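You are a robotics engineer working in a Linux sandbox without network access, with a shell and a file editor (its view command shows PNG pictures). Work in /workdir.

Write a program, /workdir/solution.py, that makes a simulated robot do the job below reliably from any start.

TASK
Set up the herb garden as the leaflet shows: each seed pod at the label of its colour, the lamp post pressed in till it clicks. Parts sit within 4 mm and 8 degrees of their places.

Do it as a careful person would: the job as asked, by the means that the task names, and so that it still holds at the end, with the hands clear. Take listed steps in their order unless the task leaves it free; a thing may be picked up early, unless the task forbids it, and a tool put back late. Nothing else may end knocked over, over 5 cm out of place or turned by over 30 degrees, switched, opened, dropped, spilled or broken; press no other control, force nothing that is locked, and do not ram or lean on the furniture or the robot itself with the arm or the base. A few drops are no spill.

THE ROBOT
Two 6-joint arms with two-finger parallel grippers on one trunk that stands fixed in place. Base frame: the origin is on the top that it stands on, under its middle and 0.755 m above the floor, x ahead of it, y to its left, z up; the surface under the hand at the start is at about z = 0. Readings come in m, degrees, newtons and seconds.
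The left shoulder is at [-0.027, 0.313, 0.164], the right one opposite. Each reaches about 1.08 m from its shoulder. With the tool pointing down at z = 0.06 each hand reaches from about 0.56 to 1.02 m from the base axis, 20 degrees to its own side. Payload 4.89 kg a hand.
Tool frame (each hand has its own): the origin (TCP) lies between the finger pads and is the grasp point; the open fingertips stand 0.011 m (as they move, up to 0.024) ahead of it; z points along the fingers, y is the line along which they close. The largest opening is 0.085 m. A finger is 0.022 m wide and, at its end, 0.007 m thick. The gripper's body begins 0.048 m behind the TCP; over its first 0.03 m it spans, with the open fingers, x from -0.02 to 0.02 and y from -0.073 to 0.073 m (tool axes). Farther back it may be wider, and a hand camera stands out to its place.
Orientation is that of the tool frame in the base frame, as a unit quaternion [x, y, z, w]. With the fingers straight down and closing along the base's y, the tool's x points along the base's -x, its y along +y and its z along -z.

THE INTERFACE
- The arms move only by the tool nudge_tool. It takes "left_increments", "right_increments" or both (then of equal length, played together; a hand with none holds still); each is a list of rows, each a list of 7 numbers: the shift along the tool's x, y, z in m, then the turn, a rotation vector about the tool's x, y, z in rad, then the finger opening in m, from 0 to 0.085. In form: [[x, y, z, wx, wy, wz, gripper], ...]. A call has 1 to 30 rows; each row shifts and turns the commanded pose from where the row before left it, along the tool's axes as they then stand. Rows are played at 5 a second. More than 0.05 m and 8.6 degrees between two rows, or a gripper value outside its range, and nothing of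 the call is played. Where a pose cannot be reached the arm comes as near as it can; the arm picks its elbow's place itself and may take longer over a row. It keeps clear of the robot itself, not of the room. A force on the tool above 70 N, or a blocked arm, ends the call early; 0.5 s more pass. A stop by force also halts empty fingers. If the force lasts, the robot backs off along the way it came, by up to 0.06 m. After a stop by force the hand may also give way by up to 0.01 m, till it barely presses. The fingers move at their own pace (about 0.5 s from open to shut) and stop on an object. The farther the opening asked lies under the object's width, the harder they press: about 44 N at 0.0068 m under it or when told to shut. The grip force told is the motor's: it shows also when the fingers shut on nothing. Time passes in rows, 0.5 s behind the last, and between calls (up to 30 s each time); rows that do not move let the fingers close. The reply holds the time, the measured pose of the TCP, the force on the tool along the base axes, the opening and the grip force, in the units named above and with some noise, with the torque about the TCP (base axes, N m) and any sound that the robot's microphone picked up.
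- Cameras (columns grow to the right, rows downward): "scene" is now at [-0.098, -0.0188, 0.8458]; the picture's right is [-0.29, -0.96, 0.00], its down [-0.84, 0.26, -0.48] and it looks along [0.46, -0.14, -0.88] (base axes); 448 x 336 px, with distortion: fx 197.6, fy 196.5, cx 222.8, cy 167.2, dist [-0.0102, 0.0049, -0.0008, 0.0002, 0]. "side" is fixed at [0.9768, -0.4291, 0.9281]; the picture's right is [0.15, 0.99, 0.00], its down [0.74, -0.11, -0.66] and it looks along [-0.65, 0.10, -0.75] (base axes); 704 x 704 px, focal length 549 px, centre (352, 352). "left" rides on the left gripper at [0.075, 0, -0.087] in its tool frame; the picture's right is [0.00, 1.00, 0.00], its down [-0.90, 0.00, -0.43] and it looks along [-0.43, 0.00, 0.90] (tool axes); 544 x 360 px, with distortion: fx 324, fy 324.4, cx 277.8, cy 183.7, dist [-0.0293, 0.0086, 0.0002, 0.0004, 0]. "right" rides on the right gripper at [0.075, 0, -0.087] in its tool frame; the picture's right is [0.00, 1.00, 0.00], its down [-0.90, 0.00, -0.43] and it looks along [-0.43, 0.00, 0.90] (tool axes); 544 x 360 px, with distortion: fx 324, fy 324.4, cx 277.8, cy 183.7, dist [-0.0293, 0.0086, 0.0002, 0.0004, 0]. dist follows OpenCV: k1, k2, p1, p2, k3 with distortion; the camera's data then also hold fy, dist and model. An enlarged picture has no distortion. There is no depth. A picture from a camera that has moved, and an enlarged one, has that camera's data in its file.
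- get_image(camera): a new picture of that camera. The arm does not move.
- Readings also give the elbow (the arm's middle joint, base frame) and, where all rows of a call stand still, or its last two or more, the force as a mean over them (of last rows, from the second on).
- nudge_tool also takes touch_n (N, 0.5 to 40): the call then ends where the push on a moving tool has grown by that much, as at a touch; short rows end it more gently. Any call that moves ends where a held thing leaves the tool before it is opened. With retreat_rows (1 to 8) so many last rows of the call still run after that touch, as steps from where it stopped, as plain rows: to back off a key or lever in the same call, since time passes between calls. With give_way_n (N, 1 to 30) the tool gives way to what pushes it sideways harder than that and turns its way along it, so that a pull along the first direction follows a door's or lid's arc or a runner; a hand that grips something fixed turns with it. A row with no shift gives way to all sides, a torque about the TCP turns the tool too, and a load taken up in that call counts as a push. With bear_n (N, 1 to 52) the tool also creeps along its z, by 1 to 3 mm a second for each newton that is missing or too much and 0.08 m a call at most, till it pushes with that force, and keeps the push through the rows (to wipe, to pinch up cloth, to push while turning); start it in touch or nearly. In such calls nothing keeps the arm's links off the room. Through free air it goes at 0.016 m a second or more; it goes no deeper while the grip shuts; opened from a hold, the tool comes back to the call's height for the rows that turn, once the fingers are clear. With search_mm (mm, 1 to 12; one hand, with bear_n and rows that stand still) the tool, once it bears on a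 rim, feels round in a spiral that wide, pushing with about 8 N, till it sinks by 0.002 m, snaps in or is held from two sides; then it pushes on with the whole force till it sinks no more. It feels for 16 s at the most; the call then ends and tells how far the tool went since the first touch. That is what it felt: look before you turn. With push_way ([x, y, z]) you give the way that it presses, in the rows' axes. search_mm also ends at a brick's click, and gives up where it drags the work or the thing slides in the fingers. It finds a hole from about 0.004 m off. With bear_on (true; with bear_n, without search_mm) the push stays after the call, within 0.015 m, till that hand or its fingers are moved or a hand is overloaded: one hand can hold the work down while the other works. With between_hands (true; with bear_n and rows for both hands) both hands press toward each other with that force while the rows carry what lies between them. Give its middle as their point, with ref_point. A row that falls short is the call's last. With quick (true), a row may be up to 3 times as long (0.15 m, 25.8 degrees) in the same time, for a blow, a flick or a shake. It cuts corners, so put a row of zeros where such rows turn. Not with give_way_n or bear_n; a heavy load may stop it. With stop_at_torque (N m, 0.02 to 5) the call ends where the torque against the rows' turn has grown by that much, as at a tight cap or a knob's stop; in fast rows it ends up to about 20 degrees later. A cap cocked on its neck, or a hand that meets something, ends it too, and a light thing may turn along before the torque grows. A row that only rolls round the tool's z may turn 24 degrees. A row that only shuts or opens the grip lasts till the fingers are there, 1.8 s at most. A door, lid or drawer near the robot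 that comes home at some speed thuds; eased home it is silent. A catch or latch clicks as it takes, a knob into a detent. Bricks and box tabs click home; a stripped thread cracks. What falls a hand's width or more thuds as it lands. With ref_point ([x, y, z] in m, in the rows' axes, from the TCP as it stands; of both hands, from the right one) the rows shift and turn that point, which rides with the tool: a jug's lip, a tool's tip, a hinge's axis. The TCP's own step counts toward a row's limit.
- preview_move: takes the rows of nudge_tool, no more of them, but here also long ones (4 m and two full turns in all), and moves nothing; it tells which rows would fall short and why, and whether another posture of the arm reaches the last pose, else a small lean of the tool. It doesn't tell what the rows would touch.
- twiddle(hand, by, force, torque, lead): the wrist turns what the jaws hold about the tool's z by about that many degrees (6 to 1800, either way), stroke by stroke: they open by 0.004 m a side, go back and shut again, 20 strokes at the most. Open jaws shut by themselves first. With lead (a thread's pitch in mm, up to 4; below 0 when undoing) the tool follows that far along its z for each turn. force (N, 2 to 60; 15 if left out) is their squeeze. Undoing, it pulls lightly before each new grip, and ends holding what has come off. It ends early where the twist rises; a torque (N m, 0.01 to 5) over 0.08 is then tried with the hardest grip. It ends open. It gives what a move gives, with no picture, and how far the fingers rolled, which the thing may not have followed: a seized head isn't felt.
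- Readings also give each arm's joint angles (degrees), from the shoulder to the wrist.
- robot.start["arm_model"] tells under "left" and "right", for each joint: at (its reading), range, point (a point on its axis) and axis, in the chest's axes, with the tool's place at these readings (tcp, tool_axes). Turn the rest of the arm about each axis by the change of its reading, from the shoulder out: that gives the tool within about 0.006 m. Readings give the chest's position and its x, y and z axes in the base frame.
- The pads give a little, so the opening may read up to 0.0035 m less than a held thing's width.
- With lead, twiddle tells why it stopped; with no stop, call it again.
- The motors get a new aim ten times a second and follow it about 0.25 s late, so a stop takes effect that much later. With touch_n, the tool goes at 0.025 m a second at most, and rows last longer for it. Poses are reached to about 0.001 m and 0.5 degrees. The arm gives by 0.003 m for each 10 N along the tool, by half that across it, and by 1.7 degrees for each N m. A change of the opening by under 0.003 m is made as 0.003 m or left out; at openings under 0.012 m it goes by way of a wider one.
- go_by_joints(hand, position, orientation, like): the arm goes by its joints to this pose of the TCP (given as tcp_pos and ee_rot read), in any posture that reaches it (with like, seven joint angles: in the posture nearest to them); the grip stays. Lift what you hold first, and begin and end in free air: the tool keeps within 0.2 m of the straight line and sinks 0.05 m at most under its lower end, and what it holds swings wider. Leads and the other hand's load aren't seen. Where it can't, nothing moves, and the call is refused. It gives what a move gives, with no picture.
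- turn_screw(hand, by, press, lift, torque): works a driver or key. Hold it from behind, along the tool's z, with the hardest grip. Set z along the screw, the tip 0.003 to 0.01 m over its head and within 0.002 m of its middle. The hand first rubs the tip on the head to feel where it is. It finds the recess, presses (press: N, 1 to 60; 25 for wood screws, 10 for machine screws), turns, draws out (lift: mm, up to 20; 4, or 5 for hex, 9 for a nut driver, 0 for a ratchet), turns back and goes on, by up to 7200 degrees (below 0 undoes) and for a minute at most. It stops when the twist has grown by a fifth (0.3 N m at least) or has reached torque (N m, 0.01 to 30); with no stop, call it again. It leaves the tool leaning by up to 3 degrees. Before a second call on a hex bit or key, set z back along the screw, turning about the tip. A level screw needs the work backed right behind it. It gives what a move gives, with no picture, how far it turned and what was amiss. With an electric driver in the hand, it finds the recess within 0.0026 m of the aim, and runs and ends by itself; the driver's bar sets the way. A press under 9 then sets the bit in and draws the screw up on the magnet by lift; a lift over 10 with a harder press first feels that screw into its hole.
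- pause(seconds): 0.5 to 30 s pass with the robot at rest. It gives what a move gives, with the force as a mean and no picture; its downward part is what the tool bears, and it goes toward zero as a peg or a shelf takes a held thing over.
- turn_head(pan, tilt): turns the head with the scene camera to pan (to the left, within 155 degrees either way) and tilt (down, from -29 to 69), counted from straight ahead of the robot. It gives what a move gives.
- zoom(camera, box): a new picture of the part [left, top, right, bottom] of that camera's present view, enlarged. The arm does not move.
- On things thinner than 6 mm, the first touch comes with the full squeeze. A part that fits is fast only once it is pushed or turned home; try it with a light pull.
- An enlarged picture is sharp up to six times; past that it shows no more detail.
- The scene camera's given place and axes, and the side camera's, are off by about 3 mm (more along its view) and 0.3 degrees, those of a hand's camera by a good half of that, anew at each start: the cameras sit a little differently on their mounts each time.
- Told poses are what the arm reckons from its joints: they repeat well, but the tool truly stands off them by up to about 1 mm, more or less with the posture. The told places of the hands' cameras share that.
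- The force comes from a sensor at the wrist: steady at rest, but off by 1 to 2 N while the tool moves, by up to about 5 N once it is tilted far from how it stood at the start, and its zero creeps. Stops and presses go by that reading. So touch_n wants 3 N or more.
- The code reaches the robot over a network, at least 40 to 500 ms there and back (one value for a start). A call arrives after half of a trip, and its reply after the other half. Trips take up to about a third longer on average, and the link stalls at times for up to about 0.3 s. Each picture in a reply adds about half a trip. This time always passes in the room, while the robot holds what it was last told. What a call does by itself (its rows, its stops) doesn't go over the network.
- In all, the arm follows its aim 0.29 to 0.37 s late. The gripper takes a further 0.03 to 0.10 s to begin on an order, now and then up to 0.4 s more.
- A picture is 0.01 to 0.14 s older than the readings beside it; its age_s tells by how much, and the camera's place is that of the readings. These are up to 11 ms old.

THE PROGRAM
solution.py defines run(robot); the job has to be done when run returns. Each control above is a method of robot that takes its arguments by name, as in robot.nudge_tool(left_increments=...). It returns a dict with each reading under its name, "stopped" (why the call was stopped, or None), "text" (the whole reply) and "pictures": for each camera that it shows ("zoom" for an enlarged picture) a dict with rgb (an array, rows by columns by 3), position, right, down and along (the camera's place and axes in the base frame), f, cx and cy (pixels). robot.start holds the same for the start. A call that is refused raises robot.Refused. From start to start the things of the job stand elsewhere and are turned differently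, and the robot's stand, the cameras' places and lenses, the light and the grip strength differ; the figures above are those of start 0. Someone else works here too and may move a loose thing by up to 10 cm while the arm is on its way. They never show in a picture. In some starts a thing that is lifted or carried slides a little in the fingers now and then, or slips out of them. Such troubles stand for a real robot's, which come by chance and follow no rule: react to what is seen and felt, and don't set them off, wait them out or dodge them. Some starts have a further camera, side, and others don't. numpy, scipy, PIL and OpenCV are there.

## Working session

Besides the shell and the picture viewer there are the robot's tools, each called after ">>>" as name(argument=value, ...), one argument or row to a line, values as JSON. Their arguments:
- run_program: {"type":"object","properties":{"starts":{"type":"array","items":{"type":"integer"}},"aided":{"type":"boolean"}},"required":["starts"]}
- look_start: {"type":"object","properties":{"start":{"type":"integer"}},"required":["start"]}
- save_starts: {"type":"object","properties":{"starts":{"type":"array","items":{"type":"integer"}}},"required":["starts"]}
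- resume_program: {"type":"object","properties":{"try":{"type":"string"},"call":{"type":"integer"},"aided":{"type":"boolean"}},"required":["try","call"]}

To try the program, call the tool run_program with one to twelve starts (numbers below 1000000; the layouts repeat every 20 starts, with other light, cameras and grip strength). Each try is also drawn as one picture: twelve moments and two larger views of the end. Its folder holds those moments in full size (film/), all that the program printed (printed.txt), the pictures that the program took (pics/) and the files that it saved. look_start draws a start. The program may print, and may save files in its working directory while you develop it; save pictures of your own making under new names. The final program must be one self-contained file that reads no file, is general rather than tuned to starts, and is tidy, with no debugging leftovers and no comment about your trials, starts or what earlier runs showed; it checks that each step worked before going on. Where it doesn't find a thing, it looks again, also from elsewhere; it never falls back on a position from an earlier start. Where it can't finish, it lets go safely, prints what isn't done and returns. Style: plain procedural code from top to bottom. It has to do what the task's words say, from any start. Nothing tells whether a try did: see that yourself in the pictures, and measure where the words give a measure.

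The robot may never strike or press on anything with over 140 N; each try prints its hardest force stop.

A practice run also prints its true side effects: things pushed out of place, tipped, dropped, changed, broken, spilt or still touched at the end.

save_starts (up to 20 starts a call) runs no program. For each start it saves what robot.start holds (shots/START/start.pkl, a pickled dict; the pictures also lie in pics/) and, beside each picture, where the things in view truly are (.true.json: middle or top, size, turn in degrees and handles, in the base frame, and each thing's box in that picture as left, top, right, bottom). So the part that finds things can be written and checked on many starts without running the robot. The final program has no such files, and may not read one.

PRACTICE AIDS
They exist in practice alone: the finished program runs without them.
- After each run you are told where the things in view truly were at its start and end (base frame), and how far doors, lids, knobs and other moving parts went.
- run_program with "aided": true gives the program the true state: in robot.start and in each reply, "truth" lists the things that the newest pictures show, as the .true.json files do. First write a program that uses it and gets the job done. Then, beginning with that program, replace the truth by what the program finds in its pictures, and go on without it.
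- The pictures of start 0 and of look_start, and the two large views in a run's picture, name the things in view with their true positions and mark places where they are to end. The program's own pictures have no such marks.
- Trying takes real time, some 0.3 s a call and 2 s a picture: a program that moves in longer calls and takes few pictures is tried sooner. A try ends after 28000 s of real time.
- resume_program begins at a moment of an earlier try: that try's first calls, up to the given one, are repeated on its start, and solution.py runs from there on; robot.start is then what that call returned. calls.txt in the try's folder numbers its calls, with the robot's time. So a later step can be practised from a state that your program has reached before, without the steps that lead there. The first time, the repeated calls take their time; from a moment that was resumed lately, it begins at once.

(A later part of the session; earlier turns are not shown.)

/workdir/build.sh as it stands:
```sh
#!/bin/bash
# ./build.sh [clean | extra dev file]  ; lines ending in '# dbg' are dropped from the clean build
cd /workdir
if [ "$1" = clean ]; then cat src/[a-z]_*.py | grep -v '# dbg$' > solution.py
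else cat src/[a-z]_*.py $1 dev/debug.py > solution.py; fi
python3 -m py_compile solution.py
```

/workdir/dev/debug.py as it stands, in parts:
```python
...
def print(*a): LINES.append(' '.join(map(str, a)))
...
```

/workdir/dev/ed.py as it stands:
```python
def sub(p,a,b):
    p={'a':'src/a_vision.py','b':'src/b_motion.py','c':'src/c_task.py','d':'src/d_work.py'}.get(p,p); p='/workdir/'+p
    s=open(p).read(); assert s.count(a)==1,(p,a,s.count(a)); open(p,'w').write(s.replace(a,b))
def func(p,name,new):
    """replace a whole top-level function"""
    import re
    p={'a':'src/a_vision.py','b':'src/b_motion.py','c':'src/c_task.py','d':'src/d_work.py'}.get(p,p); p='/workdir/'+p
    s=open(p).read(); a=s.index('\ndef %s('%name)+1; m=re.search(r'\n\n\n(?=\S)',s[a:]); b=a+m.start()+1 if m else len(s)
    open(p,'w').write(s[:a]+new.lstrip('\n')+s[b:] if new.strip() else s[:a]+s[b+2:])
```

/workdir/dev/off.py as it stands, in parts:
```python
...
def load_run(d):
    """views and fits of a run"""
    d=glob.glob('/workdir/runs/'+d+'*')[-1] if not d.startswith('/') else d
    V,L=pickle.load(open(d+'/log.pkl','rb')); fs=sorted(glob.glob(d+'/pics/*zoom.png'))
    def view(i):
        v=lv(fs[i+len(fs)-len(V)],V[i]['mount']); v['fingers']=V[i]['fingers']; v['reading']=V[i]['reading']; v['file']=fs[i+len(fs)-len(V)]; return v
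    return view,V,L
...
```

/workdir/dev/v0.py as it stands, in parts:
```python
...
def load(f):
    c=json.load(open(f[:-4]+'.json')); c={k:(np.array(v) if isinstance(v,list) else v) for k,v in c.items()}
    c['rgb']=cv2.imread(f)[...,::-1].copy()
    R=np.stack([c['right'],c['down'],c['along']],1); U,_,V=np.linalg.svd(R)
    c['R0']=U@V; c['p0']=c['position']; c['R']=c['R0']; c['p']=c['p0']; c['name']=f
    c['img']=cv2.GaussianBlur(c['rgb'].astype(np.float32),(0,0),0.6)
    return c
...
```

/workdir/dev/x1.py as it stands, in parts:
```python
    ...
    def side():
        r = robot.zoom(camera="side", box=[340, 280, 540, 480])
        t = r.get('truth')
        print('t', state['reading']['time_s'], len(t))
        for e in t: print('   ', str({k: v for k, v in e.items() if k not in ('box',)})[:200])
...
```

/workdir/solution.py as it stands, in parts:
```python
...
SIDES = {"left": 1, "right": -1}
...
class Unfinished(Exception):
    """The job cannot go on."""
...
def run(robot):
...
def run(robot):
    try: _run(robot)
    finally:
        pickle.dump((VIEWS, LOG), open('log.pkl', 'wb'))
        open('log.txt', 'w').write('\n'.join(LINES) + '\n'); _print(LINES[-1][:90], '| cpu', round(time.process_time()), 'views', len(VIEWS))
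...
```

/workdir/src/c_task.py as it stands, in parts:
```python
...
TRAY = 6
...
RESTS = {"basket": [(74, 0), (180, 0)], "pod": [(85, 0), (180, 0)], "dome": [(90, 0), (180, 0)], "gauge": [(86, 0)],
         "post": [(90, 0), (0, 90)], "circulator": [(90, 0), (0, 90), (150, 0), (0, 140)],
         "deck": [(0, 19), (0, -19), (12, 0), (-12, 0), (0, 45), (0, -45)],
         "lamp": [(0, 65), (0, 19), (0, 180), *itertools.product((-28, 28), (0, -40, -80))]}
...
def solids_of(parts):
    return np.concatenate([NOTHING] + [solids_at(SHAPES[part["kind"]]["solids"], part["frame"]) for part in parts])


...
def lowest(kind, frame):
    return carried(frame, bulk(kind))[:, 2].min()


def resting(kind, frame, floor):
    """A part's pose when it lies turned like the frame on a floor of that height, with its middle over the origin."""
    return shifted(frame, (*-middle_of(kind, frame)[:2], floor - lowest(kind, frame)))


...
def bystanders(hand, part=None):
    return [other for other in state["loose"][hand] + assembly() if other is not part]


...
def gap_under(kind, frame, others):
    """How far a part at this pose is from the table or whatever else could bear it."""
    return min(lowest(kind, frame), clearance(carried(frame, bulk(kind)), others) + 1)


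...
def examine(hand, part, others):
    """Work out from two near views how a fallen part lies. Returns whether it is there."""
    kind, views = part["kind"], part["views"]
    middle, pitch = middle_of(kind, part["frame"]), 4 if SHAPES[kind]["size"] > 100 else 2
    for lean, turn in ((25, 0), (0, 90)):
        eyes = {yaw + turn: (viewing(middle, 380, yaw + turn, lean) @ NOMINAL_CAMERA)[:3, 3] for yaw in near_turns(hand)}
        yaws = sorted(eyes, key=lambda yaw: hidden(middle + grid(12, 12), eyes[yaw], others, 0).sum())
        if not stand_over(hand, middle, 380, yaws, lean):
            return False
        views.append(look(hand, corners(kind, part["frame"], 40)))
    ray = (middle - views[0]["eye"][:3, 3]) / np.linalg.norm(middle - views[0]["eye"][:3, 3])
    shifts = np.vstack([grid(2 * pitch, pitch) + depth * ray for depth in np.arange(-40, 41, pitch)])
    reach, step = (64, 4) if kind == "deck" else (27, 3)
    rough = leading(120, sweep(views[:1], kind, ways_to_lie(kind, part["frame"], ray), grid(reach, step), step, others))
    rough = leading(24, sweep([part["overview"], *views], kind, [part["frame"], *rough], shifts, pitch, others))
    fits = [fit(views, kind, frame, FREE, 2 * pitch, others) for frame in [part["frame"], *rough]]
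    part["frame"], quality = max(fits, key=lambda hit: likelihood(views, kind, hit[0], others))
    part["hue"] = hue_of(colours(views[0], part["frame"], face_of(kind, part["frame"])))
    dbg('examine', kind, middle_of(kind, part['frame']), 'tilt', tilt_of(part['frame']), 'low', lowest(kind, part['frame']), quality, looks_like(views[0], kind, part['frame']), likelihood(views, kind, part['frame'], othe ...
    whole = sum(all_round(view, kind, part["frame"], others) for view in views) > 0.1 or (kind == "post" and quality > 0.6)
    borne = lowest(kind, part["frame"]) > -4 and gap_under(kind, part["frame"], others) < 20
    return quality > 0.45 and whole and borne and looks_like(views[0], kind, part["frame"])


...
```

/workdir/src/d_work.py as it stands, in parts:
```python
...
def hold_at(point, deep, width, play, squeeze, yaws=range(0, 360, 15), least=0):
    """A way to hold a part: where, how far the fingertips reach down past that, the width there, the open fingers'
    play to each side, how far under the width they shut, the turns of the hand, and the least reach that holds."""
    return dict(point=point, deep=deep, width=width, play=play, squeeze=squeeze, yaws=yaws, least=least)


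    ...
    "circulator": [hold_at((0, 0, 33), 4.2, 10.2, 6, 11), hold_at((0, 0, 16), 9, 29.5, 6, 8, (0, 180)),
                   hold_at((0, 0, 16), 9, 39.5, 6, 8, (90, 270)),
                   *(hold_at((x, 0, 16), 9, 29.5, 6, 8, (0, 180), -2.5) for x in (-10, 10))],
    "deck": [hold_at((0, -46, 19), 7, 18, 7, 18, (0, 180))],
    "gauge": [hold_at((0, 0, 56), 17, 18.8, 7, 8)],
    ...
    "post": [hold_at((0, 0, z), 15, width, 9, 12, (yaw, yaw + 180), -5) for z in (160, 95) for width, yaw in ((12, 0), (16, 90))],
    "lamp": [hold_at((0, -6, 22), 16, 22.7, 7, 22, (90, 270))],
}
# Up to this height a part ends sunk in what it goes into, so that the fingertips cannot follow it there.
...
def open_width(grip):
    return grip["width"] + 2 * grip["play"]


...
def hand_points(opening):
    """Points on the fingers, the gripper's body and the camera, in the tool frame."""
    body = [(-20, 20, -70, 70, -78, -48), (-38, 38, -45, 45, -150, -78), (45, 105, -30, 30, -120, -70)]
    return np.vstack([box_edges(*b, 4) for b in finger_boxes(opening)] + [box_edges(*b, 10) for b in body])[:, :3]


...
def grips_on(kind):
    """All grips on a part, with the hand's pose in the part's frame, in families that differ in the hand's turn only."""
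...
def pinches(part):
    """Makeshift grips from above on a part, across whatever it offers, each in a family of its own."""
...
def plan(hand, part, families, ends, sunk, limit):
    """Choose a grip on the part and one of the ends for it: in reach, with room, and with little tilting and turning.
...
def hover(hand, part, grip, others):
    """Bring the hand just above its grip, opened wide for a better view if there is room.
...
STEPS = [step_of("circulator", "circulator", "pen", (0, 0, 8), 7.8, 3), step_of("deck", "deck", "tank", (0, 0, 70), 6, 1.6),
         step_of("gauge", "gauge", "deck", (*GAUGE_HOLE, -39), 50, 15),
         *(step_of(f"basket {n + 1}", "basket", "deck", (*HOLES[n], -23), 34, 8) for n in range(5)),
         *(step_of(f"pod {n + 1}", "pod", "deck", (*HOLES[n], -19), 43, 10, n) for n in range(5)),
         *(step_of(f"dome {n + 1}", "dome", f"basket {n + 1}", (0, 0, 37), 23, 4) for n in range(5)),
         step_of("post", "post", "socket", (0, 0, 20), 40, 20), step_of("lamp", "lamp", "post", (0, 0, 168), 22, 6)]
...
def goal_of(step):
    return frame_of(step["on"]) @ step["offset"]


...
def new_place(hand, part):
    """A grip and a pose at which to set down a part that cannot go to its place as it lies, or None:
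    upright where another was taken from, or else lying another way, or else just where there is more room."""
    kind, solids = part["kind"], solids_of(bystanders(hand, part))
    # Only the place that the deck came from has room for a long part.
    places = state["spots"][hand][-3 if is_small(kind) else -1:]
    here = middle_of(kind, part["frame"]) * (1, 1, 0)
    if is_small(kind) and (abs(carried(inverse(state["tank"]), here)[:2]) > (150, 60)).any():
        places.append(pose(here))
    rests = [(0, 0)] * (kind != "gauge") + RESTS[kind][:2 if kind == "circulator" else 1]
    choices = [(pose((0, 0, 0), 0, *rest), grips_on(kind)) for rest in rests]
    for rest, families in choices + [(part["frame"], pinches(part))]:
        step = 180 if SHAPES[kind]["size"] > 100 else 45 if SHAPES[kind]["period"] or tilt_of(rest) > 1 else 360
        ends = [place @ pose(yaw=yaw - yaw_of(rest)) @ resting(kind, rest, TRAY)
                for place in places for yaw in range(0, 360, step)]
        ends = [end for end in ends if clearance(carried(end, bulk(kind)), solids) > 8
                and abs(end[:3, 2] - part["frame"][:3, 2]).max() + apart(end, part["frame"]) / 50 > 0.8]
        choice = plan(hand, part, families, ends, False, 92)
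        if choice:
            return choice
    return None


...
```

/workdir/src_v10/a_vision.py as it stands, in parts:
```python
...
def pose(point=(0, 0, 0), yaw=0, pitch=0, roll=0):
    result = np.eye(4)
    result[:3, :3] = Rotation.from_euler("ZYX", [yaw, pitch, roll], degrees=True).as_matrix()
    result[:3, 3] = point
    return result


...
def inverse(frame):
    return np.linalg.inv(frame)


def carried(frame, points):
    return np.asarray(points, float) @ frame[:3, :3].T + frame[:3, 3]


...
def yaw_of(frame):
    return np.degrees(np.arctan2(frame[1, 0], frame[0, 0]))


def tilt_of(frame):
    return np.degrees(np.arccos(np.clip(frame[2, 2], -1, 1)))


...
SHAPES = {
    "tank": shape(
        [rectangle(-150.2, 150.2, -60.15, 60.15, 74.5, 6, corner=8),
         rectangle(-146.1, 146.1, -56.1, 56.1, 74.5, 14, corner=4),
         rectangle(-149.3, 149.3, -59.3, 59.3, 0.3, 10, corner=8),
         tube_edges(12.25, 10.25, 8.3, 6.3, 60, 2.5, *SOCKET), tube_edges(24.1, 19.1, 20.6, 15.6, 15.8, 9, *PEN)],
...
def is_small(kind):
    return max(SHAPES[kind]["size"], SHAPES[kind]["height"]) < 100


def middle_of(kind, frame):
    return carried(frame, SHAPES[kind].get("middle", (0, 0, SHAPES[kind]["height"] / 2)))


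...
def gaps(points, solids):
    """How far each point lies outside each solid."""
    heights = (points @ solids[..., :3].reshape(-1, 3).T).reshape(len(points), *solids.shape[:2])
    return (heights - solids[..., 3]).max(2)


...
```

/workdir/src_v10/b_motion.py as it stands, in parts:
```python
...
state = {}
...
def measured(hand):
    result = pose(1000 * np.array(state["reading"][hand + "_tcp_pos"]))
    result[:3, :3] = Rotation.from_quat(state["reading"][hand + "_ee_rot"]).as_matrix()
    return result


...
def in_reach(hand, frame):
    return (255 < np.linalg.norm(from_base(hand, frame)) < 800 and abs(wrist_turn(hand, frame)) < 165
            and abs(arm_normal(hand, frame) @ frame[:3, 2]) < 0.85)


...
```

```bash
cd /workdir/dev; python3 - <<'E'
from ed import *
sub('c','''    borne = lowest(kind, part["frame"]) > -4 and gap_under(kind, part["frame"], others) < 20
''','''    # A long part may rest on things that it hides.
    borne = lowest(kind, part["frame"]) > -4 and (gap_under(kind, part["frame"], others) < 20 or not is_small(kind))
''')
E
cat > t61.py <<'E'
from off import *
import off
off.reachable=lambda *a,**k: True
def case(r,cp,v,mid,tank):
    view,V,L=load_run(r); state.clear()
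    state.update(pickle.load(open('/workdir/runs/%s/cp_circulator.pkl'%cp,'rb'))); del state['placed']['circulator']
    state['tank']=pose((*tank[:2],0),tank[2])
    state['misses']=[]; state['doubts']=collections.defaultdict(list)
    c=[l for l in L if l['view']==v and l['kind']=='circulator']
    fr=min(c,key=lambda l:np.linalg.norm(middle_of('circulator',l['result'])-mid))['result']
    state['reading']=V[v]['reading']; state['aim']['left']=measured('left')
    part=dict(kind='circulator',frame=fr,views=[1]); state['loose']['left']=[p for p in state['loose']['left'] if p['kind']!='circulator']+[part]
    print(r,v,'tilt',tilt_of(fr),middle_of('circulator',fr)); t=time.time()
    c=plan('left',part,grips_on('circulator'),[goal_of(STEPS[0])],True,92) or new_place('left',part)
    print('   ->',c and (c[0]['point'],c[0]['makeshift'],c[0]['depth'],'end tilt',tilt_of(c[1])),'%.0f s'%(time.time()-t))
case('029_start88','029_start88',16,(218.04,-85.41,27.03),(326.75,-129.49,-5.24))
case('029_start88','029_start88',11,(219.12,-76.78,29.6),(326.75,-129.49,-5.24))
case('029_start89','027_start109',18,(334.68,-67.89,16.97),(354.5,-167.6,-174.2))
case('029_start89','027_start109',24,(250.73,65.58,23.79),(354.5,-167.6,-174.2))
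E
python3 t61.py 2>&1 | cut -c1-170
```

```text
029_start88 16 tilt 86.9310648233695 [218.04 -85.41  27.03]
  . no plan 0 92 0
  . no plan 0 92 0
  . no plan 0 92 0
  . no plan 0 92 0
  . no plan 0 92 0
   -> None 1 s
029_start88 11 tilt 88.6647164070946 [219.12 -76.78  29.6 ]
  . no plan 0 92 0
  . no plan 0 92 0
  . no plan 0 92 0
  . no plan 0 92 0
  . plan circulator at [218.37 -95.76  29.16] cost -5.06 depth 6 tilts 0.0 0.05 turns -124.9 -122.74 refused 0
   -> (array([ 0.,  0., 19.]), True, 6, 'end tilt', np.float64(88.71137915684417)) 1 s
029_start89 18 tilt 137.36098908065873 [334.68 -67.89  16.97]
  . no plan 0 92 0
  . no plan 0 92 0
  . no plan 0 92 0
  . no plan 0 92 0
  . plan circulator at [346.9  -71.93  30.95] cost -7.21 depth 6 tilts 0.0 0.0 turns -46.74 -33.74 refused 0
   -> (array([-0.79, -2.27, 16.92]), True, 6, 'end tilt', np.float64(137.35729540529974)) 1 s
029_start89 24 tilt 138.04604148840386 [250.73  65.58  23.79]
  . no plan 0 92 0
  . no plan 0 92 0
  . no plan 0 92 0
  . plan circulator at [263.43  65.67  37.92] cost -3.85 depth 7 tilts 48.05 0.0 turns -112.78 -138.05 refused 0
   -> ((0, 0, 16), False, 7, 'end tilt', np.float64(89.99630832927285)) 1 s
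```

```bash
cd /workdir/dev; python3 - <<'E'
from ed import *
sub('d','(0, 180), -2.5) for x in (-10, 10))','(0, 180), -5) for x in (-10, 10))')
E
python3 t61.py 2>&1 | grep -v "no plan" | cut -c1-170
```

```text
029_start88 16 tilt 86.9310648233695 [218.04 -85.41  27.03]
   -> None 1 s
029_start88 11 tilt 88.6647164070946 [219.12 -76.78  29.6 ]
  . plan circulator at [218.37 -95.76  29.16] cost -5.06 depth 6 tilts 0.0 0.05 turns -124.9 -122.74 refused 0
   -> (array([ 0.,  0., 19.]), True, 6, 'end tilt', np.float64(88.71137915684417)) 1 s
029_start89 18 tilt 137.36098908065873 [334.68 -67.89  16.97]
  . plan circulator at [346.9  -71.93  30.95] cost 20.98 depth -5 tilts 46.01 70.0 turns -75.78 -60.34 refused 0
   -> ((-10, 0, 16), False, -5, 'end tilt', np.float64(90.00245956653464)) 1 s
029_start89 24 tilt 138.04604148840386 [250.73  65.58  23.79]
  . plan circulator at [263.43  65.67  37.92] cost 25.27 depth -5 tilts 45.93 70.0 turns -71.24 -60.4 refused 0
   -> ((10, 0, 16), False, -5, 'end tilt', np.float64(89.99999999999999)) 1 s
```

```bash
cd /workdir/dev; cat >> t61.py <<'E'
if len(sys.argv)>1:
    case('029_start88','029_start88',16,(218.04,-85.41,27.03),(326.75,-129.49,-5.24))
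    part=state['loose']['left'][-1]; sol=solids_of(bystanders('left',part)); out=[]
    print(inverse(state['tank'])@part['frame'])
    for fam in grips_on('circulator'):
        for g in fam:
            at=part['frame']@g['hand']; tilt=180-tilt_of(at)
            if tilt<60:
                P=hand_points(open_width(g)); d=gaps(carried(at,P),sol).min(1)
                out.append((round(d.min(),1),round(tilt),g['point'],g['depth'],in_reach('left',at),P[d.argmin()].round()))
    for o in sorted(out,key=lambda o:-o[0])[:8]: print(o)
E
python3 t61.py 1 2>&1 | grep -v "no plan" | tail -13 | cut -c1-170
```

```text
   -> None 1 s
[[   0.01    1.      0.01 -112.5 ]
 [  -0.05    0.01   -1.     52.94]
 [  -1.      0.01    0.05   26.01]
 [   0.      0.      0.      1.  ]]
(np.float64(-0.4), 17, (-10, 0, 16), -5, np.True_, array([  8., -34.,  -6.]))
(np.float64(-0.4), 17, (-10, 0, 16), -5, np.True_, array([-8., 34., -6.]))
(np.float64(-0.5), 3, (0, 0, 16), 7, np.True_, array([-14., -37., -17.]))
(np.float64(-0.5), 3, (0, 0, 16), 4.5, np.True_, array([-14., -37., -17.]))
(np.float64(-0.5), 3, (0, 0, 16), 2, np.True_, array([-14., -37., -17.]))
(np.float64(-0.5), 3, (0, 0, 16), 0, np.True_, array([  8., -34., -14.]))
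(np.float64(-0.5), 3, (0, 0, 16), 7, np.True_, array([ 14.,  37., -17.]))
(np.float64(-0.5), 3, (0, 0, 16), 4.5, np.True_, array([ 14.,  37., -17.]))
```

```bash
cd /workdir/dev; python3 - <<'E'
from ed import *
sub('d','''(90, 270)),
                   *(hold_at((x, 0, 16), 9, 29.5, 6, 8, (0, 180), -5) for x in (-10, 10))],
''','''(90, 270))],
''')
sub('d','''    rests = [(0, 0)] * (kind != "gauge") + RESTS[kind][:2 if kind == "circulator" else 1]
    choices = [(pose((0, 0, 0), 0, *rest), grips_on(kind)) for rest in rests]
    for rest, families in choices + [(part["frame"], pinches(part))]:
        step = 180 if SHAPES[kind]["size"] > 100 else 45 if SHAPES[kind]["period"] or tilt_of(rest) > 1 else 360
        ends = [place @ pose(yaw=yaw - yaw_of(rest)) @ resting(kind, rest, TRAY)
                for place in places for yaw in range(0, 360, step)]
''','''    sides = [pose((0, 0, 0), 0, *rest) for rest in RESTS[kind][:2 if kind == "circulator" else 1]]
    choices = [([pose()], grips_on(kind))] * (kind != "gauge") + [(sides, grips_on(kind))]
    for rests, families in choices + [([part["frame"]], pinches(part))]:
        step = 180 if SHAPES[kind]["size"] > 100 else 45 if SHAPES[kind]["period"] or tilt_of(rests[0]) > 1 else 360
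        ends = [place @ pose(yaw=yaw - yaw_of(rest)) @ resting(kind, rest, TRAY)
                for rest in rests for place in places for yaw in range(0, 360, step)]
''')
E
python3 t61.py 2>&1 | grep -v "no plan" | cut -c1-170; cd ..; cat resume.sh
grep -n "CP basket 5\|CP pod 4\|CP pod 5" runs/029_start80/log.txt runs/029_start88/log.txt; awk '$2>455 && $2<468' runs/029_start80/calls.txt; awk '$2>1270 && $2<1283' runs/029_start88/calls.txt; awk '$2>779 && $2<790' runs/029_start80/calls.txt
```

```text
029_start88 16 tilt 86.9310648233695 [218.04 -85.41  27.03]
   -> None 1 s
029_start88 11 tilt 88.6647164070946 [219.12 -76.78  29.6 ]
  . plan circulator at [218.37 -95.76  29.16] cost -5.06 depth 6 tilts 0.0 0.05 turns -124.9 -122.74 refused 0
   -> (array([ 0.,  0., 19.]), True, 6, 'end tilt', np.float64(88.71137915684417)) 0 s
029_start89 18 tilt 137.36098908065873 [334.68 -67.89  16.97]
  . plan circulator at [346.9  -71.93  30.95] cost -7.21 depth 6 tilts 0.0 0.0 turns -46.74 -33.74 refused 0
   -> (array([-0.79, -2.27, 16.92]), True, 6, 'end tilt', np.float64(137.35729540529974)) 1 s
029_start89 24 tilt 138.04604148840386 [250.73  65.58  23.79]
  . plan circulator at [263.43  65.67  37.92] cost -3.85 depth 7 tilts 48.05 0.0 turns -112.78 -138.05 refused 0
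   -> ((0, 0, 16), False, 7, 'end tilt', np.float64(89.99630832927285)) 1 s
#!/bin/bash
# ./resume.sh RUNDIR checkpoint [task] : build with embedded state and tell the call number
cd /workdir; ./build.sh $3
echo "RESUME = '$(base64 -w0 runs/$1/cp_$2.pkl)'" >> solution.py
grep "CP" runs/$1/log.txt | tr -d ' ' | grep "CP$2t"
runs/029_start80/log.txt:118:  CP basket 5 t=435.9
runs/029_start80/log.txt:203:  CP pod 4 t=759.7
runs/029_start88/log.txt:188:  CP basket 5 t=974.7
runs/029_start88/log.txt:253:  CP pod 4 t=1204.9
runs/029_start88/log.txt:266:  CP pod 5 t=1248.1
243 456.3 s nudge_tool
244 457.9 s nudge_tool
245 462.6 s nudge_tool
246 462.7 s preview_move
247 465.6 s nudge_tool
248 465.7 s zoom
249 465.9 s preview_move
500 1275.7 s nudge_tool
501 1277.1 s nudge_tool
502 1277.5 s preview_move
503 1280.5 s nudge_tool
504 1280.8 s zoom
505 1281.3 s preview_move
404 782.1 s nudge_tool
405 782.1 s preview_move
406 785.5 s nudge_tool
407 785.7 s zoom
408 785.9 s preview_move
409 788.7 s nudge_tool
410 788.7 s zoom
```

```bash
cd /workdir; awk '$2>62 && $2<70' runs/029_start89/calls.txt; awk '$2>122 && $2<127' runs/028_start80/calls.txt; cat > dev/multi.py <<'E'
# multi.py  "time:RUN:cp:x:y[:unplace]" ... : solution.py that resumes after a fall (case chosen by the robot's time) and stops after that step
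import sys, base64, subprocess
subprocess.run('cd /workdir; ./build.sh', shell=True, check=True)
cases = {}
for a in sys.argv[1:]:
    t, r, cp, x, y, *u = a.split(':'); cases[float(t)] = (base64.b64encode(open('/workdir/runs/%s/cp_%s.pkl' % (r, cp), 'rb').read()).decode(), float(x), float(y), u)
open('/workdir/solution.py', 'a').write('''
CASES = %r
RESUME = True
_restore, _survey, _do_step = restore, survey, do_step
def restore():
    global RESUME, FALL
    RESUME, x, y, un = CASES[min(CASES, key=lambda t: abs(t - state['reading']['time_s']))]; FALL = [np.array([x, y])]
    _restore(); state['aim'] = {h: measured(h) for h in SIDES}
    for name in un: del state['placed'][name]
def survey(hand, step):
    state['falls'] += FALL; del FALL[:]
    return _survey(hand, step)
def do_step(step):
    if not FALL: raise Unfinished('test over')
    _do_step(step)
''' % cases)
E
```

```text
29 64.7 s nudge_tool
30 65.1 s preview_move
31 68.2 s nudge_tool
32 68.6 s zoom
33 69.3 s preview_move
60 124.7 s nudge_tool
61 124.8 s preview_move
```

```bash
cd /workdir; python3 dev/multi.py 458:029_start80:basket5:426:-185 782:029_start80:pod4:345:-338 1277:029_start88:pod5:425:-221 65:028_start89:circulator:340:-10:circulator 125:028_start80:circulator:258:-21; python3 -m py_compile solution.py; wc -c solution.py
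```

```text
962584 solution.py
```

>>> resume_program(
  try="runs/029_start80",
  call=244,
)

```text
start 80: the program ran to its end; ended at 575 s after 51 calls; force stops 0; side effects: none; picture: runs/030_start80/film.png
truly, at the start (base frame, m): herb garden tank middle [0.334, -0.156, 0.038], turned -88.0 degrees; water circulator middle [0.25, 0.067, 0.025], turned 0.0 degrees; planting deck middle [0.375, 0.231, 0.019], turned -180.0 degrees; water gauge middle [0.315, 0.067, 0.039], turned -90.0 degrees; net basket middle [0.247, -0.38, 0.03], turned -90.0 degrees; sprouting dome middle [0.247, -0.55, 0.024], turned -90.0 degrees; net basket middle [0.311, -0.38, 0.03], turned -90.0 degrees; sprouting dome middle [0.311, -0.55, 0.024], turned -90.0 degrees; net basket middle [0.375, -0.38, 0.03], turned -90.0 degrees; sprouting dome middle [0.375, -0.55, 0.024], turned -90.0 degrees; net basket middle [0.439, -0.38, 0.03], turned -90.0 degrees; sprouting dome middle [0.439, -0.55, 0.024], turned -90.0 degrees; net basket middle [0.503, -0.38, 0.03], turned -90.0 degrees; sprouting dome middle [0.503, -0.55, 0.024], turned -90.0 degrees; green seed pod middle [0.439, -0.465, 0.034], turned -90.0 degrees; yellow seed pod middle [0.247, -0.465, 0.034], turned -90.0 degrees
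truly, at the end (base frame, m): herb garden tank middle [0.334, -0.156, 0.038], turned -88.0 degrees; water circulator middle [0.307, -0.063, 0.027], turned -89.0 degrees; planting deck middle [0.322, -0.157, 0.082], turned -88.0 degrees; water gauge middle [0.311, -0.241, 0.064], turned -89.0 degrees; net basket middle [0.344, -0.269, 0.071], turned -106.0 degrees; sprouting dome middle [0.247, -0.55, 0.024], turned -90.0 degrees; net basket middle [0.343, -0.212, 0.071], turned -91.0 degrees; sprouting dome middle [0.311, -0.55, 0.024], turned -90.0 degrees; net basket middle [0.339, -0.156, 0.071], turned -105.0 degrees; sprouting dome middle [0.375, -0.55, 0.024], turned -90.0 degrees; net basket middle [0.338, -0.1, 0.071], turned -105.0 degrees; sprouting dome middle [0.439, -0.55, 0.024], turned -90.0 degrees; net basket middle [0.335, -0.045, 0.071], turned -88.0 degrees; sprouting dome middle [0.503, -0.55, 0.024], turned -90.0 degrees; green seed pod middle [0.335, -0.045, 0.079], turned -52.0 degrees; yellow seed pod middle [0.247, -0.465, 0.034], turned -90.0 degrees
Not done: pod 2, pod 3, pod 4, pod 5, dome 1, dome 2, dome 3, dome 4, dome 5, post, lamp | cpu 25 views 12
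```

>>> resume_program(
  try="runs/029_start80",
  call=404,
)

```text
start 80: the program ran to its end; ended at 1052 s after 111 calls; force stops 1, the hardest at 83 N; side effects: none; picture: runs/031_start80/film.png
truly, at the start (base frame, m): herb garden tank middle [0.334, -0.156, 0.038], turned -88.0 degrees; water circulator middle [0.25, 0.067, 0.025], turned 0.0 degrees; planting deck middle [0.375, 0.231, 0.019], turned -180.0 degrees; water gauge middle [0.315, 0.067, 0.039], turned -90.0 degrees; net basket middle [0.247, -0.38, 0.03], turned -90.0 degrees; sprouting dome middle [0.247, -0.55, 0.024], turned -90.0 degrees; net basket middle [0.311, -0.38, 0.03], turned -90.0 degrees; sprouting dome middle [0.311, -0.55, 0.024], turned -90.0 degrees; net basket middle [0.375, -0.38, 0.03], turned -90.0 degrees; sprouting dome middle [0.375, -0.55, 0.024], turned -90.0 degrees; net basket middle [0.439, -0.38, 0.03], turned -90.0 degrees; sprouting dome middle [0.439, -0.55, 0.024], turned -90.0 degrees; net basket middle [0.503, -0.38, 0.03], turned -90.0 degrees; sprouting dome middle [0.503, -0.55, 0.024], turned -90.0 degrees; green seed pod middle [0.439, -0.465, 0.034], turned -90.0 degrees; yellow seed pod middle [0.247, -0.465, 0.034], turned -90.0 degrees
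truly, at the end (base frame, m): herb garden tank middle [0.332, -0.157, 0.038], turned -89.0 degrees; planting deck middle [0.32, -0.158, 0.082], turned -89.0 degrees; water gauge middle [0.307, -0.242, 0.064], turned -90.0 degrees; net basket middle [0.34, -0.269, 0.071], turned -106.0 degrees; sprouting dome middle [0.247, -0.55, 0.024], turned -90.0 degrees; net basket middle [0.339, -0.214, 0.071], turned -92.0 degrees; sprouting dome middle [0.311, -0.55, 0.024], turned -90.0 degrees; net basket middle [0.337, -0.158, 0.071], turned -106.0 degrees; sprouting dome middle [0.375, -0.55, 0.024], turned -90.0 degrees; net basket middle [0.337, -0.101, 0.071], turned -107.0 degrees; sprouting dome middle [0.439, -0.55, 0.024], turned -90.0 degrees; net basket middle [0.337, -0.046, 0.071], turned -90.0 degrees; sprouting dome middle [0.503, -0.55, 0.024], turned -90.0 degrees; green seed pod middle [0.336, -0.045, 0.079], turned 34.0 degrees; yellow seed pod middle [0.337, -0.102, 0.079], turned -89.0 degrees; red seed pod middle [0.338, -0.158, 0.079], turned -83.0 degrees
Not done: dome 1, dome 2, dome 3, dome 4, dome 5, post, lamp | cpu 72 views 28
```

>>> resume_program(
  try="runs/029_start88",
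  call=501,
)

```text
start 88: the program ran to its end; ended at 1761 s after 234 calls; force stops 0; side effects: none; picture: runs/032_start88/film.png
truly, at the start (base frame, m): herb garden tank middle [0.327, -0.118, 0.038], turned -5.0 degrees; water circulator middle [0.25, 0.067, 0.025], turned 0.0 degrees; planting deck middle [0.375, 0.231, 0.019], turned -180.0 degrees; water gauge middle [0.315, 0.067, 0.039], turned -90.0 degrees; net basket middle [0.247, -0.38, 0.03], turned -90.0 degrees; sprouting dome middle [0.247, -0.55, 0.024], turned -90.0 degrees; net basket middle [0.311, -0.38, 0.03], turned -90.0 degrees; sprouting dome middle [0.311, -0.55, 0.024], turned -90.0 degrees; net basket middle [0.375, -0.38, 0.03], turned -90.0 degrees; sprouting dome middle [0.375, -0.55, 0.024], turned -90.0 degrees; net basket middle [0.439, -0.38, 0.03], turned -90.0 degrees; sprouting dome middle [0.439, -0.55, 0.024], turned -90.0 degrees; net basket middle [0.503, -0.38, 0.03], turned -90.0 degrees; sprouting dome middle [0.503, -0.55, 0.024], turned -90.0 degrees; green seed pod middle [0.439, -0.465, 0.034], turned -90.0 degrees; yellow seed pod middle [0.247, -0.465, 0.034], turned -90.0 degrees
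truly, at the end (base frame, m): herb garden tank middle [0.324, -0.101, 0.038], turned -14.0 degrees; water circulator middle [0.227, -0.102, 0.027], turned 167.0 degrees; planting deck middle [0.322, -0.114, 0.082], turned -14.0 degrees; water gauge middle [0.4, -0.147, 0.064], turned -89.0 degrees; net basket middle [0.435, -0.122, 0.071], turned -88.0 degrees; sprouting dome middle [0.247, -0.55, 0.024], turned -90.0 degrees; net basket middle [0.38, -0.11, 0.071], turned -103.0 degrees; sprouting dome middle [0.311, -0.551, 0.024], turned -90.0 degrees; net basket middle [0.326, -0.097, 0.071], turned -88.0 degrees; sprouting dome middle [0.375, -0.55, 0.024], turned -90.0 degrees; net basket middle [0.272, -0.084, 0.071], turned -89.0 degrees; sprouting dome middle [0.439, -0.55, 0.024], turned -90.0 degrees; net basket middle [0.218, -0.069, 0.071], turned -91.0 degrees; sprouting dome middle [0.218, -0.069, 0.102], turned -127.0 degrees; green seed pod middle [0.219, -0.069, 0.079], turned -90.0 degrees; yellow seed pod middle [0.272, -0.083, 0.079], turned -101.0 degrees
Not done: dome 2, dome 3, dome 4, dome 5, post, lamp | cpu 58 views 57
```

>>> resume_program(
  try="runs/029_start89",
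  call=29,
)

```text
start 89: the program ran to its end; ended at 784 s after 206 calls; force stops 0; side effects: none; picture: runs/033_start89/film.png
truly, at the start (base frame, m): herb garden tank middle [0.354, -0.117, 0.038], turned -175.0 degrees; water circulator middle [0.25, 0.067, 0.025], turned 0.0 degrees; planting deck middle [0.375, 0.231, 0.019], turned -180.0 degrees; water gauge middle [0.352, 0.052, 0.039], turned 105.0 degrees; net basket middle [0.247, -0.38, 0.03], turned -90.0 degrees; sprouting dome middle [0.247, -0.55, 0.024], turned -90.0 degrees; net basket middle [0.346, -0.4, 0.03], turned -147.0 degrees; sprouting dome middle [0.311, -0.55, 0.024], turned -90.0 degrees; net basket middle [0.334, -0.311, 0.024], turned -127.0 degrees; sprouting dome middle [0.375, -0.55, 0.024], turned -90.0 degrees; net basket middle [0.439, -0.38, 0.03], turned -90.0 degrees; sprouting dome middle [0.439, -0.55, 0.024], turned -90.0 degrees; net basket middle [0.503, -0.38, 0.03], turned -90.0 degrees; sprouting dome middle [0.503, -0.55, 0.024], turned -90.0 degrees; green seed pod middle [0.439, -0.465, 0.034], turned -90.0 degrees; yellow seed pod middle [0.247, -0.465, 0.034], turned -90.0 degrees
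truly, at the end (base frame, m): herb garden tank middle [0.356, -0.179, 0.038], turned -174.0 degrees; water circulator middle [0.448, -0.146, 0.027], turned 7.0 degrees; planting deck middle [0.375, 0.231, 0.019], turned -180.0 degrees; water gauge middle [0.352, 0.052, 0.039], turned 105.0 degrees; net basket middle [0.247, -0.38, 0.03], turned -90.0 degrees; sprouting dome middle [0.247, -0.55, 0.024], turned -90.0 degrees; net basket middle [0.346, -0.4, 0.03], turned -147.0 degrees; sprouting dome middle [0.311, -0.55, 0.024], turned -90.0 degrees; net basket middle [0.334, -0.311, 0.024], turned -127.0 degrees; sprouting dome middle [0.375, -0.55, 0.024], turned -90.0 degrees; net basket middle [0.439, -0.38, 0.03], turned -90.0 degrees; sprouting dome middle [0.439, -0.55, 0.024], turned -90.0 degrees; net basket middle [0.503, -0.38, 0.03], turned -90.0 degrees; sprouting dome middle [0.503, -0.55, 0.024], turned -90.0 degrees; green seed pod middle [0.439, -0.465, 0.034], turned -90.0 degrees; yellow seed pod middle [0.247, -0.465, 0.034], turned -90.0 degrees
Not done: deck, gauge, basket 1, basket 2, basket 3, basket 4, basket 5, pod 1, pod 2, pod | cpu 471 views 48
```

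>>> resume_program(
  try="runs/028_start80",
  call=60,
)

```text
start 80: the program ran to its end; ended at 268 s after 50 calls; force stops 0; side effects: none; picture: runs/034_start80/film.png
truly, at the start (base frame, m): herb garden tank middle [0.334, -0.156, 0.038], turned -88.0 degrees; water circulator middle [0.25, 0.067, 0.025], turned 0.0 degrees; planting deck middle [0.375, 0.231, 0.019], turned -180.0 degrees; water gauge middle [0.315, 0.067, 0.039], turned -90.0 degrees; net basket middle [0.247, -0.38, 0.03], turned -90.0 degrees; sprouting dome middle [0.247, -0.55, 0.024], turned -90.0 degrees; net basket middle [0.311, -0.38, 0.03], turned -90.0 degrees; sprouting dome middle [0.311, -0.55, 0.024], turned -90.0 degrees; net basket middle [0.375, -0.38, 0.03], turned -90.0 degrees; sprouting dome middle [0.375, -0.55, 0.024], turned -90.0 degrees; net basket middle [0.439, -0.38, 0.03], turned -90.0 degrees; sprouting dome middle [0.439, -0.55, 0.024], turned -90.0 degrees; net basket middle [0.503, -0.38, 0.03], turned -90.0 degrees; sprouting dome middle [0.503, -0.55, 0.024], turned -90.0 degrees; green seed pod middle [0.439, -0.465, 0.034], turned -90.0 degrees; yellow seed pod middle [0.247, -0.465, 0.034], turned -90.0 degrees
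truly, at the end (base frame, m): herb garden tank middle [0.334, -0.156, 0.038], turned -88.0 degrees; water circulator middle [0.306, -0.063, 0.027], turned -88.0 degrees; planting deck middle [0.321, -0.157, 0.082], turned -88.0 degrees; water gauge middle [0.315, 0.067, 0.039], turned -90.0 degrees; net basket middle [0.247, -0.38, 0.03], turned -90.0 degrees; sprouting dome middle [0.247, -0.55, 0.024], turned -90.0 degrees; net basket middle [0.311, -0.38, 0.03], turned -90.0 degrees; sprouting dome middle [0.311, -0.55, 0.024], turned -90.0 degrees; net basket middle [0.375, -0.38, 0.03], turned -90.0 degrees; sprouting dome middle [0.375, -0.55, 0.024], turned -90.0 degrees; net basket middle [0.439, -0.38, 0.03], turned -90.0 degrees; sprouting dome middle [0.439, -0.55, 0.024], turned -90.0 degrees; net basket middle [0.503, -0.38, 0.03], turned -90.0 degrees; sprouting dome middle [0.503, -0.55, 0.024], turned -90.0 degrees; green seed pod middle [0.439, -0.465, 0.034], turned -90.0 degrees; yellow seed pod middle [0.247, -0.465, 0.034], turned -90.0 degrees
Not done: gauge, basket 1, basket 2, basket 3, basket 4, basket 5, pod 1, pod 2, pod 3, po | cpu 97 views 13
```

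```bash
cd /workdir; ./build.sh; echo "force stops in new part of 031: $(grep -c 'passed its limit' runs/031_start80/log.txt)"; grep -E 'rise|right t' runs/030_start80/log.txt | cut -c1-120; for r in 032_start88 033_start89; do echo == $r; grep -E 'examine|\. plan|grip|hover|slipped|check|sight basket' runs/$r/log.txt | cut -c1-135 | head -48; done
```

```text
force stops in new part of 031: 0
  . rise 0 8 (v8 t531)
== 032_start88
  . examine dome [ 365.35 -252.96   22.48] tilt 177.55 low 4.49 0.66 True 0.39 round 0.26 0.51 (v3 t1299)
  . plan dome at [ 365.57 -252.22   40.46] cost -2.63 depth 7 tilts 47.6 40.03 turns 116.75 91.9 refused 0 (v3 t1299)
  . hover dome [ 365.8  -251.24   40.54] moved [-0.6  -0.8  -0.12  0.02  0.01 -0.25] 0.44 (v4 t1312)
  . grip 42.0 18.7 [ 0.26  0.17 -0.54 -0.43 -0.05 -0.02] [-1.7, 1.0, 0.7] (v4 t1319)
  . examine dome [ 317.48 -498.73   29.18] tilt 177.74 low 11.19 0.7 True 0.42 round 0.49 0.55 (v9 t1354)
  . plan dome at [ 317.77 -498.08   47.16] cost -1.85 depth 7 tilts 52.08 39.96 turns 92.07 131.68 refused 0 (v9 t1354)
  . hover dome [ 317.92 -495.4    46.85] moved [-0.16  2.7   0.21 -0.05  0.06  1.05] 0.61 (v10 t1363)
  . grip 40.3 18.5 [-0.58 -0.14  0.73  0.17  0.11  0.08] [0.0, -1.7, 1.4] (v10 t1370)
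  . examine dome [ 502.82 -461.11   21.67] tilt 91.17 low 0.82 0.62 True 0.36 round 0.19 0.51 (v15 t1407)
  . plan dome at [ 502.69 -479.1    22.04] cost 2.58 depth 3.82 tilts 51.17 40.06 turns 86.64 -24.59 refused 0 (v15 t1407)
  . hover dome [ 503.5  -479.48   22.68] moved [-0.63 -0.81 -0.38  0.31 -0.06  0.01] 0.58 (v16 t1414)
  . grip 40.9 18.6 [-0.03 -0.56  0.44  0.03  0.14 -0.11] [0.1, -1.3, 1.2] (v16 t1421)
  . sight basket 1 [ 0.23  0.09  0.01 -0.01 -0.01 -0.01] 0.78 (v17 t1433)
  . sight basket 1 [ 0.1  -0.11  0.03 -0.01 -0.01 -0.01] 0.8 (v18 t1436)
  . sight basket 1 [ 0.13  1.17  0.02 -0.   -0.   -0.  ] 0.69 (v19 t1445)
  . sight basket 1 [-0.2  -0.43  0.01 -0.01 -0.01 -0.02] 0.81 (v20 t1447)
  . sight basket 1 [ 0.13  1.24  0.02 -0.   -0.   -0.01] 0.73 (v21 t1457)
  . sight basket 1 [-0.05 -0.17  0.04 -0.   -0.01  0.  ] 0.75 (v22 t1459)
  . sight basket 1 [-0.   -0.02  0.01 -0.   -0.    0.  ] 0.75 (v23 t1469)
  . sight basket 1 [-0.2  -0.29  0.02 -0.01 -0.01 -0.01] 0.79 (v24 t1470)
  . sight basket 1 [ 0.12  0.41  0.01 -0.   -0.   -0.01] 0.7 (v25 t1480)
  . sight basket 1 [-0.09 -0.33  0.   -0.01 -0.   -0.01] 0.79 (v26 t1482)
  . examine dome [ 503.55 -460.84   19.78] tilt 96.2 low 0.44 0.5 True 0.24 round 0.31 0.31 (v31 t1536)
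  . plan dome at [ 504.67 -478.7    21.72] cost 3.3 depth 2 tilts 56.2 39.87 turns 88.62 139.76 refused 0 (v31 t1536)
  . hover dome [ 504.7  -478.48   22.03] moved [-0.33 -0.05  0.18 -0.29  0.03 -0.03] 0.59 (v32 t1544)
  . grip 41.2 18.6 [ 0.34 -0.07 -0.91 -0.03  0.01  0.19] [0.6, -1.6, 1.0] (v32 t1551)
  . sight basket 1 [ 1.24  0.84  0.01  0.    0.01 -0.01] 0.76 (v33 t1562)
  . sight basket 1 [0.1  0.01 0.02 0.01 0.02 0.01] 0.88 (v34 t1564)
  . sight basket 1 [-0.16  0.11  0.02  0.    0.   -0.  ] 0.76 (v35 t1574)
  . sight basket 1 [-0.    0.    0.03  0.    0.01 -0.01] 0.84 (v36 t1576)
  . sight basket 1 [ 0.05 -0.15  0.01  0.    0.01 -0.  ] 0.72 (v37 t1586)
  . sight basket 1 [0.02 0.03 0.05 0.01 0.01 0.  ] 0.87 (v38 t1588)
  . sight basket 1 [0.04 0.09 0.01 0.   0.01 0.  ] 0.75 (v39 t1598)
  . sight basket 1 [ 0.16 -0.06  0.02  0.01  0.02 -0.  ] 0.88 (v40 t1600)
  . sight basket 1 [ 0.15 -0.11  0.    0.    0.01 -0.  ] 0.78 (v41 t1610)
  . sight basket 1 [-0.07  0.04  0.03  0.    0.02 -0.  ] 0.84 (v42 t1611)
  . examine dome [ 504.2  -460.71   27.99] tilt 91.26 low 7.18 0.64 True 0.39 round 0.41 0.38 (v47 t1663)
  . plan dome at [ 505.47 -478.66   28.39] cost 2.9 depth 3.82 tilts 51.26 40.01 turns 91.0 -67.21 refused 0 (v47 t1663)
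  . hover dome [ 505.4  -478.14   27.94] moved [ 0.43  0.03  0.53  1.22 -0.03  0.03] 0.67 (v48 t1670)
  . grip 40.9 19.7 [ 0.27 -0.25 -0.35  0.1  -0.24 -0.09] [-0.1, -1.6, 0.8] (v48 t1677)
  it slipped out
  . examine dome [ 463.97 -384.6    28.32] tilt 89.81 low 7.05 0.61 True 0.36 round 0.27 0.41 (v52 t1701)
  . plan dome at [ 464.74 -366.61   28.26] cost 2.3 depth 4.5 tilts 70.5 20.02 turns -49.57 -116.1 refused 0 (v52 t1701)
  . hover dome [ 465.07 -366.86   27.85] moved [ 0.41  0.34  0.23  0.16 -0.01 -0.  ] 0.77 (v53 t1714)
  . grip 41.5 18.9 [-0.43  0.33 -0.   -0.3   0.13  0.08] [-1.5, 0.1, 0.4] (v53 t1721)
  . sight basket 1 [-1.21  0.66  0.01 -0.   -0.   -0.  ] 0.69 (v54 t1733)
  . sight basket 1 [ 0.13  0.03  0.02 -0.   -0.   -0.  ] 0.75 (v55 t1735)
  . check [-0.71 -0.72 -0.15 -0.01 -0.02 -0.01] 0.87 (v56 t1749)
== 033_start89
  . examine circulator [340.66 -69.98  24.18] tilt 41.12 low 0.89 0.68 True 0.29 round 0.42 0.38 (v5 t133)
  . plan circulator at [328.76 -66.15   9.87] cost -4.13 depth 0.47 tilts 29.86 20.02 turns -19.01 102.34 refused 0 (v5 t133)
  . hover circulator [328.07 -66.42  10.  ] moved [-0.47  0.52 -0.28 -0.04  0.19  0.23] 0.65 (v6 t145)
  . grip 0.0 29.8 [ 0.58  0.12 -0.3  -0.29 -0.25  0.05] [-0.1, -1.0, -0.9] (v6 t152)
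  . examine circulator [340.85 -69.94  24.41] tilt 40.92 low 1.08 0.68 True 0.29 round 0.49 0.38 (v10 t211)
  . plan circulator at [329.01 -66.1   10.05] cost -1.41 depth 0.47 tilts 29.65 20.02 turns 160.99 -77.63 refused 0 (v10 t211)
  . hover circulator [329.54 -65.99   9.97] moved [ 0.27 -0.4   0.24 -0.   -0.17 -0.18] 0.56 (v11 t228)
  . grip 0.0 30.0 [-0.15  0.31  0.44  0.12  0.41 -0.05] [0.3, -1.1, -0.9] (v11 t235)
  . examine circulator [340.79 -69.93  24.77] tilt 40.85 low 1.36 0.67 True 0.28 round 0.41 0.4 (v15 t291)
  . plan circulator at [328.98 -66.06  10.4 ] cost 3.83 depth 0.47 tilts 29.44 20.02 turns -18.73 102.37 refused 0 (v15 t291)
  . hover circulator [328.27 -65.76  10.4 ] moved [ 0.06  0.58 -0.5  -0.03  0.07  0.08] 0.7 (v16 t303)
  . grip 0.0 32.5 [-0.53  0.11 -0.03 -0.14  0.05  0.05] [0.1, -1.2, -0.8] (v16 t311)
  . examine circulator [334.57 -67.81  16.79] tilt 137.33 low 0.34 0.79 True 0.29 round 0.55 0.47 (v20 t369)
  . plan circulator at [346.78 -71.92  30.76] cost -7.22 depth 6 tilts 0.0 0.05 turns -47.08 -34.18 refused 0 (v20 t369)
  . hover circulator [346.73 -71.88  30.94] moved [-0.03  0.16 -0.09  0.05  0.02 -0.07] 0.93 (v21 t381)
  . grip 40.0 19.4 [-0.02 -0.28 -0.02 -0.24  0.19 -0.07] [0.7, 0.3, 1.4] (v21 t392)
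  . examine circulator [250.86  65.01  23.99] tilt 138.12 low 7.42 0.86 True 0.3 round 0.85 0.47 (v26 t462)
  . plan circulator at [263.54  65.1   38.14] cost -3.85 depth 7 tilts 48.12 0.0 turns -112.2 -137.99 refused 0 (v26 t462)
  . hover circulator [264.23  65.37  38.1 ] moved [-0.27 -0.54 -0.43 -0.05 -0.03  0.03] 0.97 (v27 t474)
  . grip 40.0 38.4 [ 0.27 -0.01 -0.52 -0.05 -0.3  -0.04] [0.8, -0.1, 2.1] (v27 t482)
  . examine circulator [249.57  63.92  19.77] tilt 89.05 low 4.45 0.6 True 0.18 round 0.28 0.04 (v32 t554)
  . plan circulator at [268.57  64.05  19.45] cost 3.16 depth 4.04 tilts 59.05 29.95 turns -106.57 -67.74 refused 0 (v32 t554)
  . hover circulator [269.39  64.25  19.31] moved [-0.2  -0.13 -0.82  0.01 -0.33 -0.02] 0.78 (v33 t565)
  . examine circulator [249.56  64.03  20.7 ] tilt 88.85 low 4.83 0.69 True 0.23 round 0.37 0.14 (v37 t633)
  . plan circulator at [268.56  63.85  20.32] cost 5.72 depth 0.89 tilts 38.88 50.0 turns 63.36 -31.9 refused 0 (v37 t633)
  . hover circulator [268.57  64.41  20.48] moved [-0.57  0.15 -0.   -0.03  1.99  0.12] 0.88 (v38 t648)
  . grip 40.0 37.9 [-1.53 -0.32 -1.34 -0.17  0.12 -0.02] [0.5, 0.2, 1.8] (v38 t656)
  . examine circulator [250.32  62.81  26.21] tilt 0.92 low 7.21 0.8 True 0.34 round 0.44 0.55 (v43 t731)
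  . plan circulator at [250.47  63.07   7.21] cost -11.17 depth 4.2 tilts 0.92 0.04 turns -47.0 -40.13 refused 0 (v43 t731)
  . hover circulator [250.08  63.8    6.81] moved [-0.4   0.72 -0.41 -0.06  0.01  0.04] 0.87 (v44 t743)
  . grip 9.9 38.7 [ 0.26  0.12 -0.08  0.11 -0.16 -0.01] [1.0, -1.1, 1.6] (v44 t750)
  . check [ 0.23 -0.52  0.03  0.01 -0.   -0.88] 0.81 (v47 t774)
```

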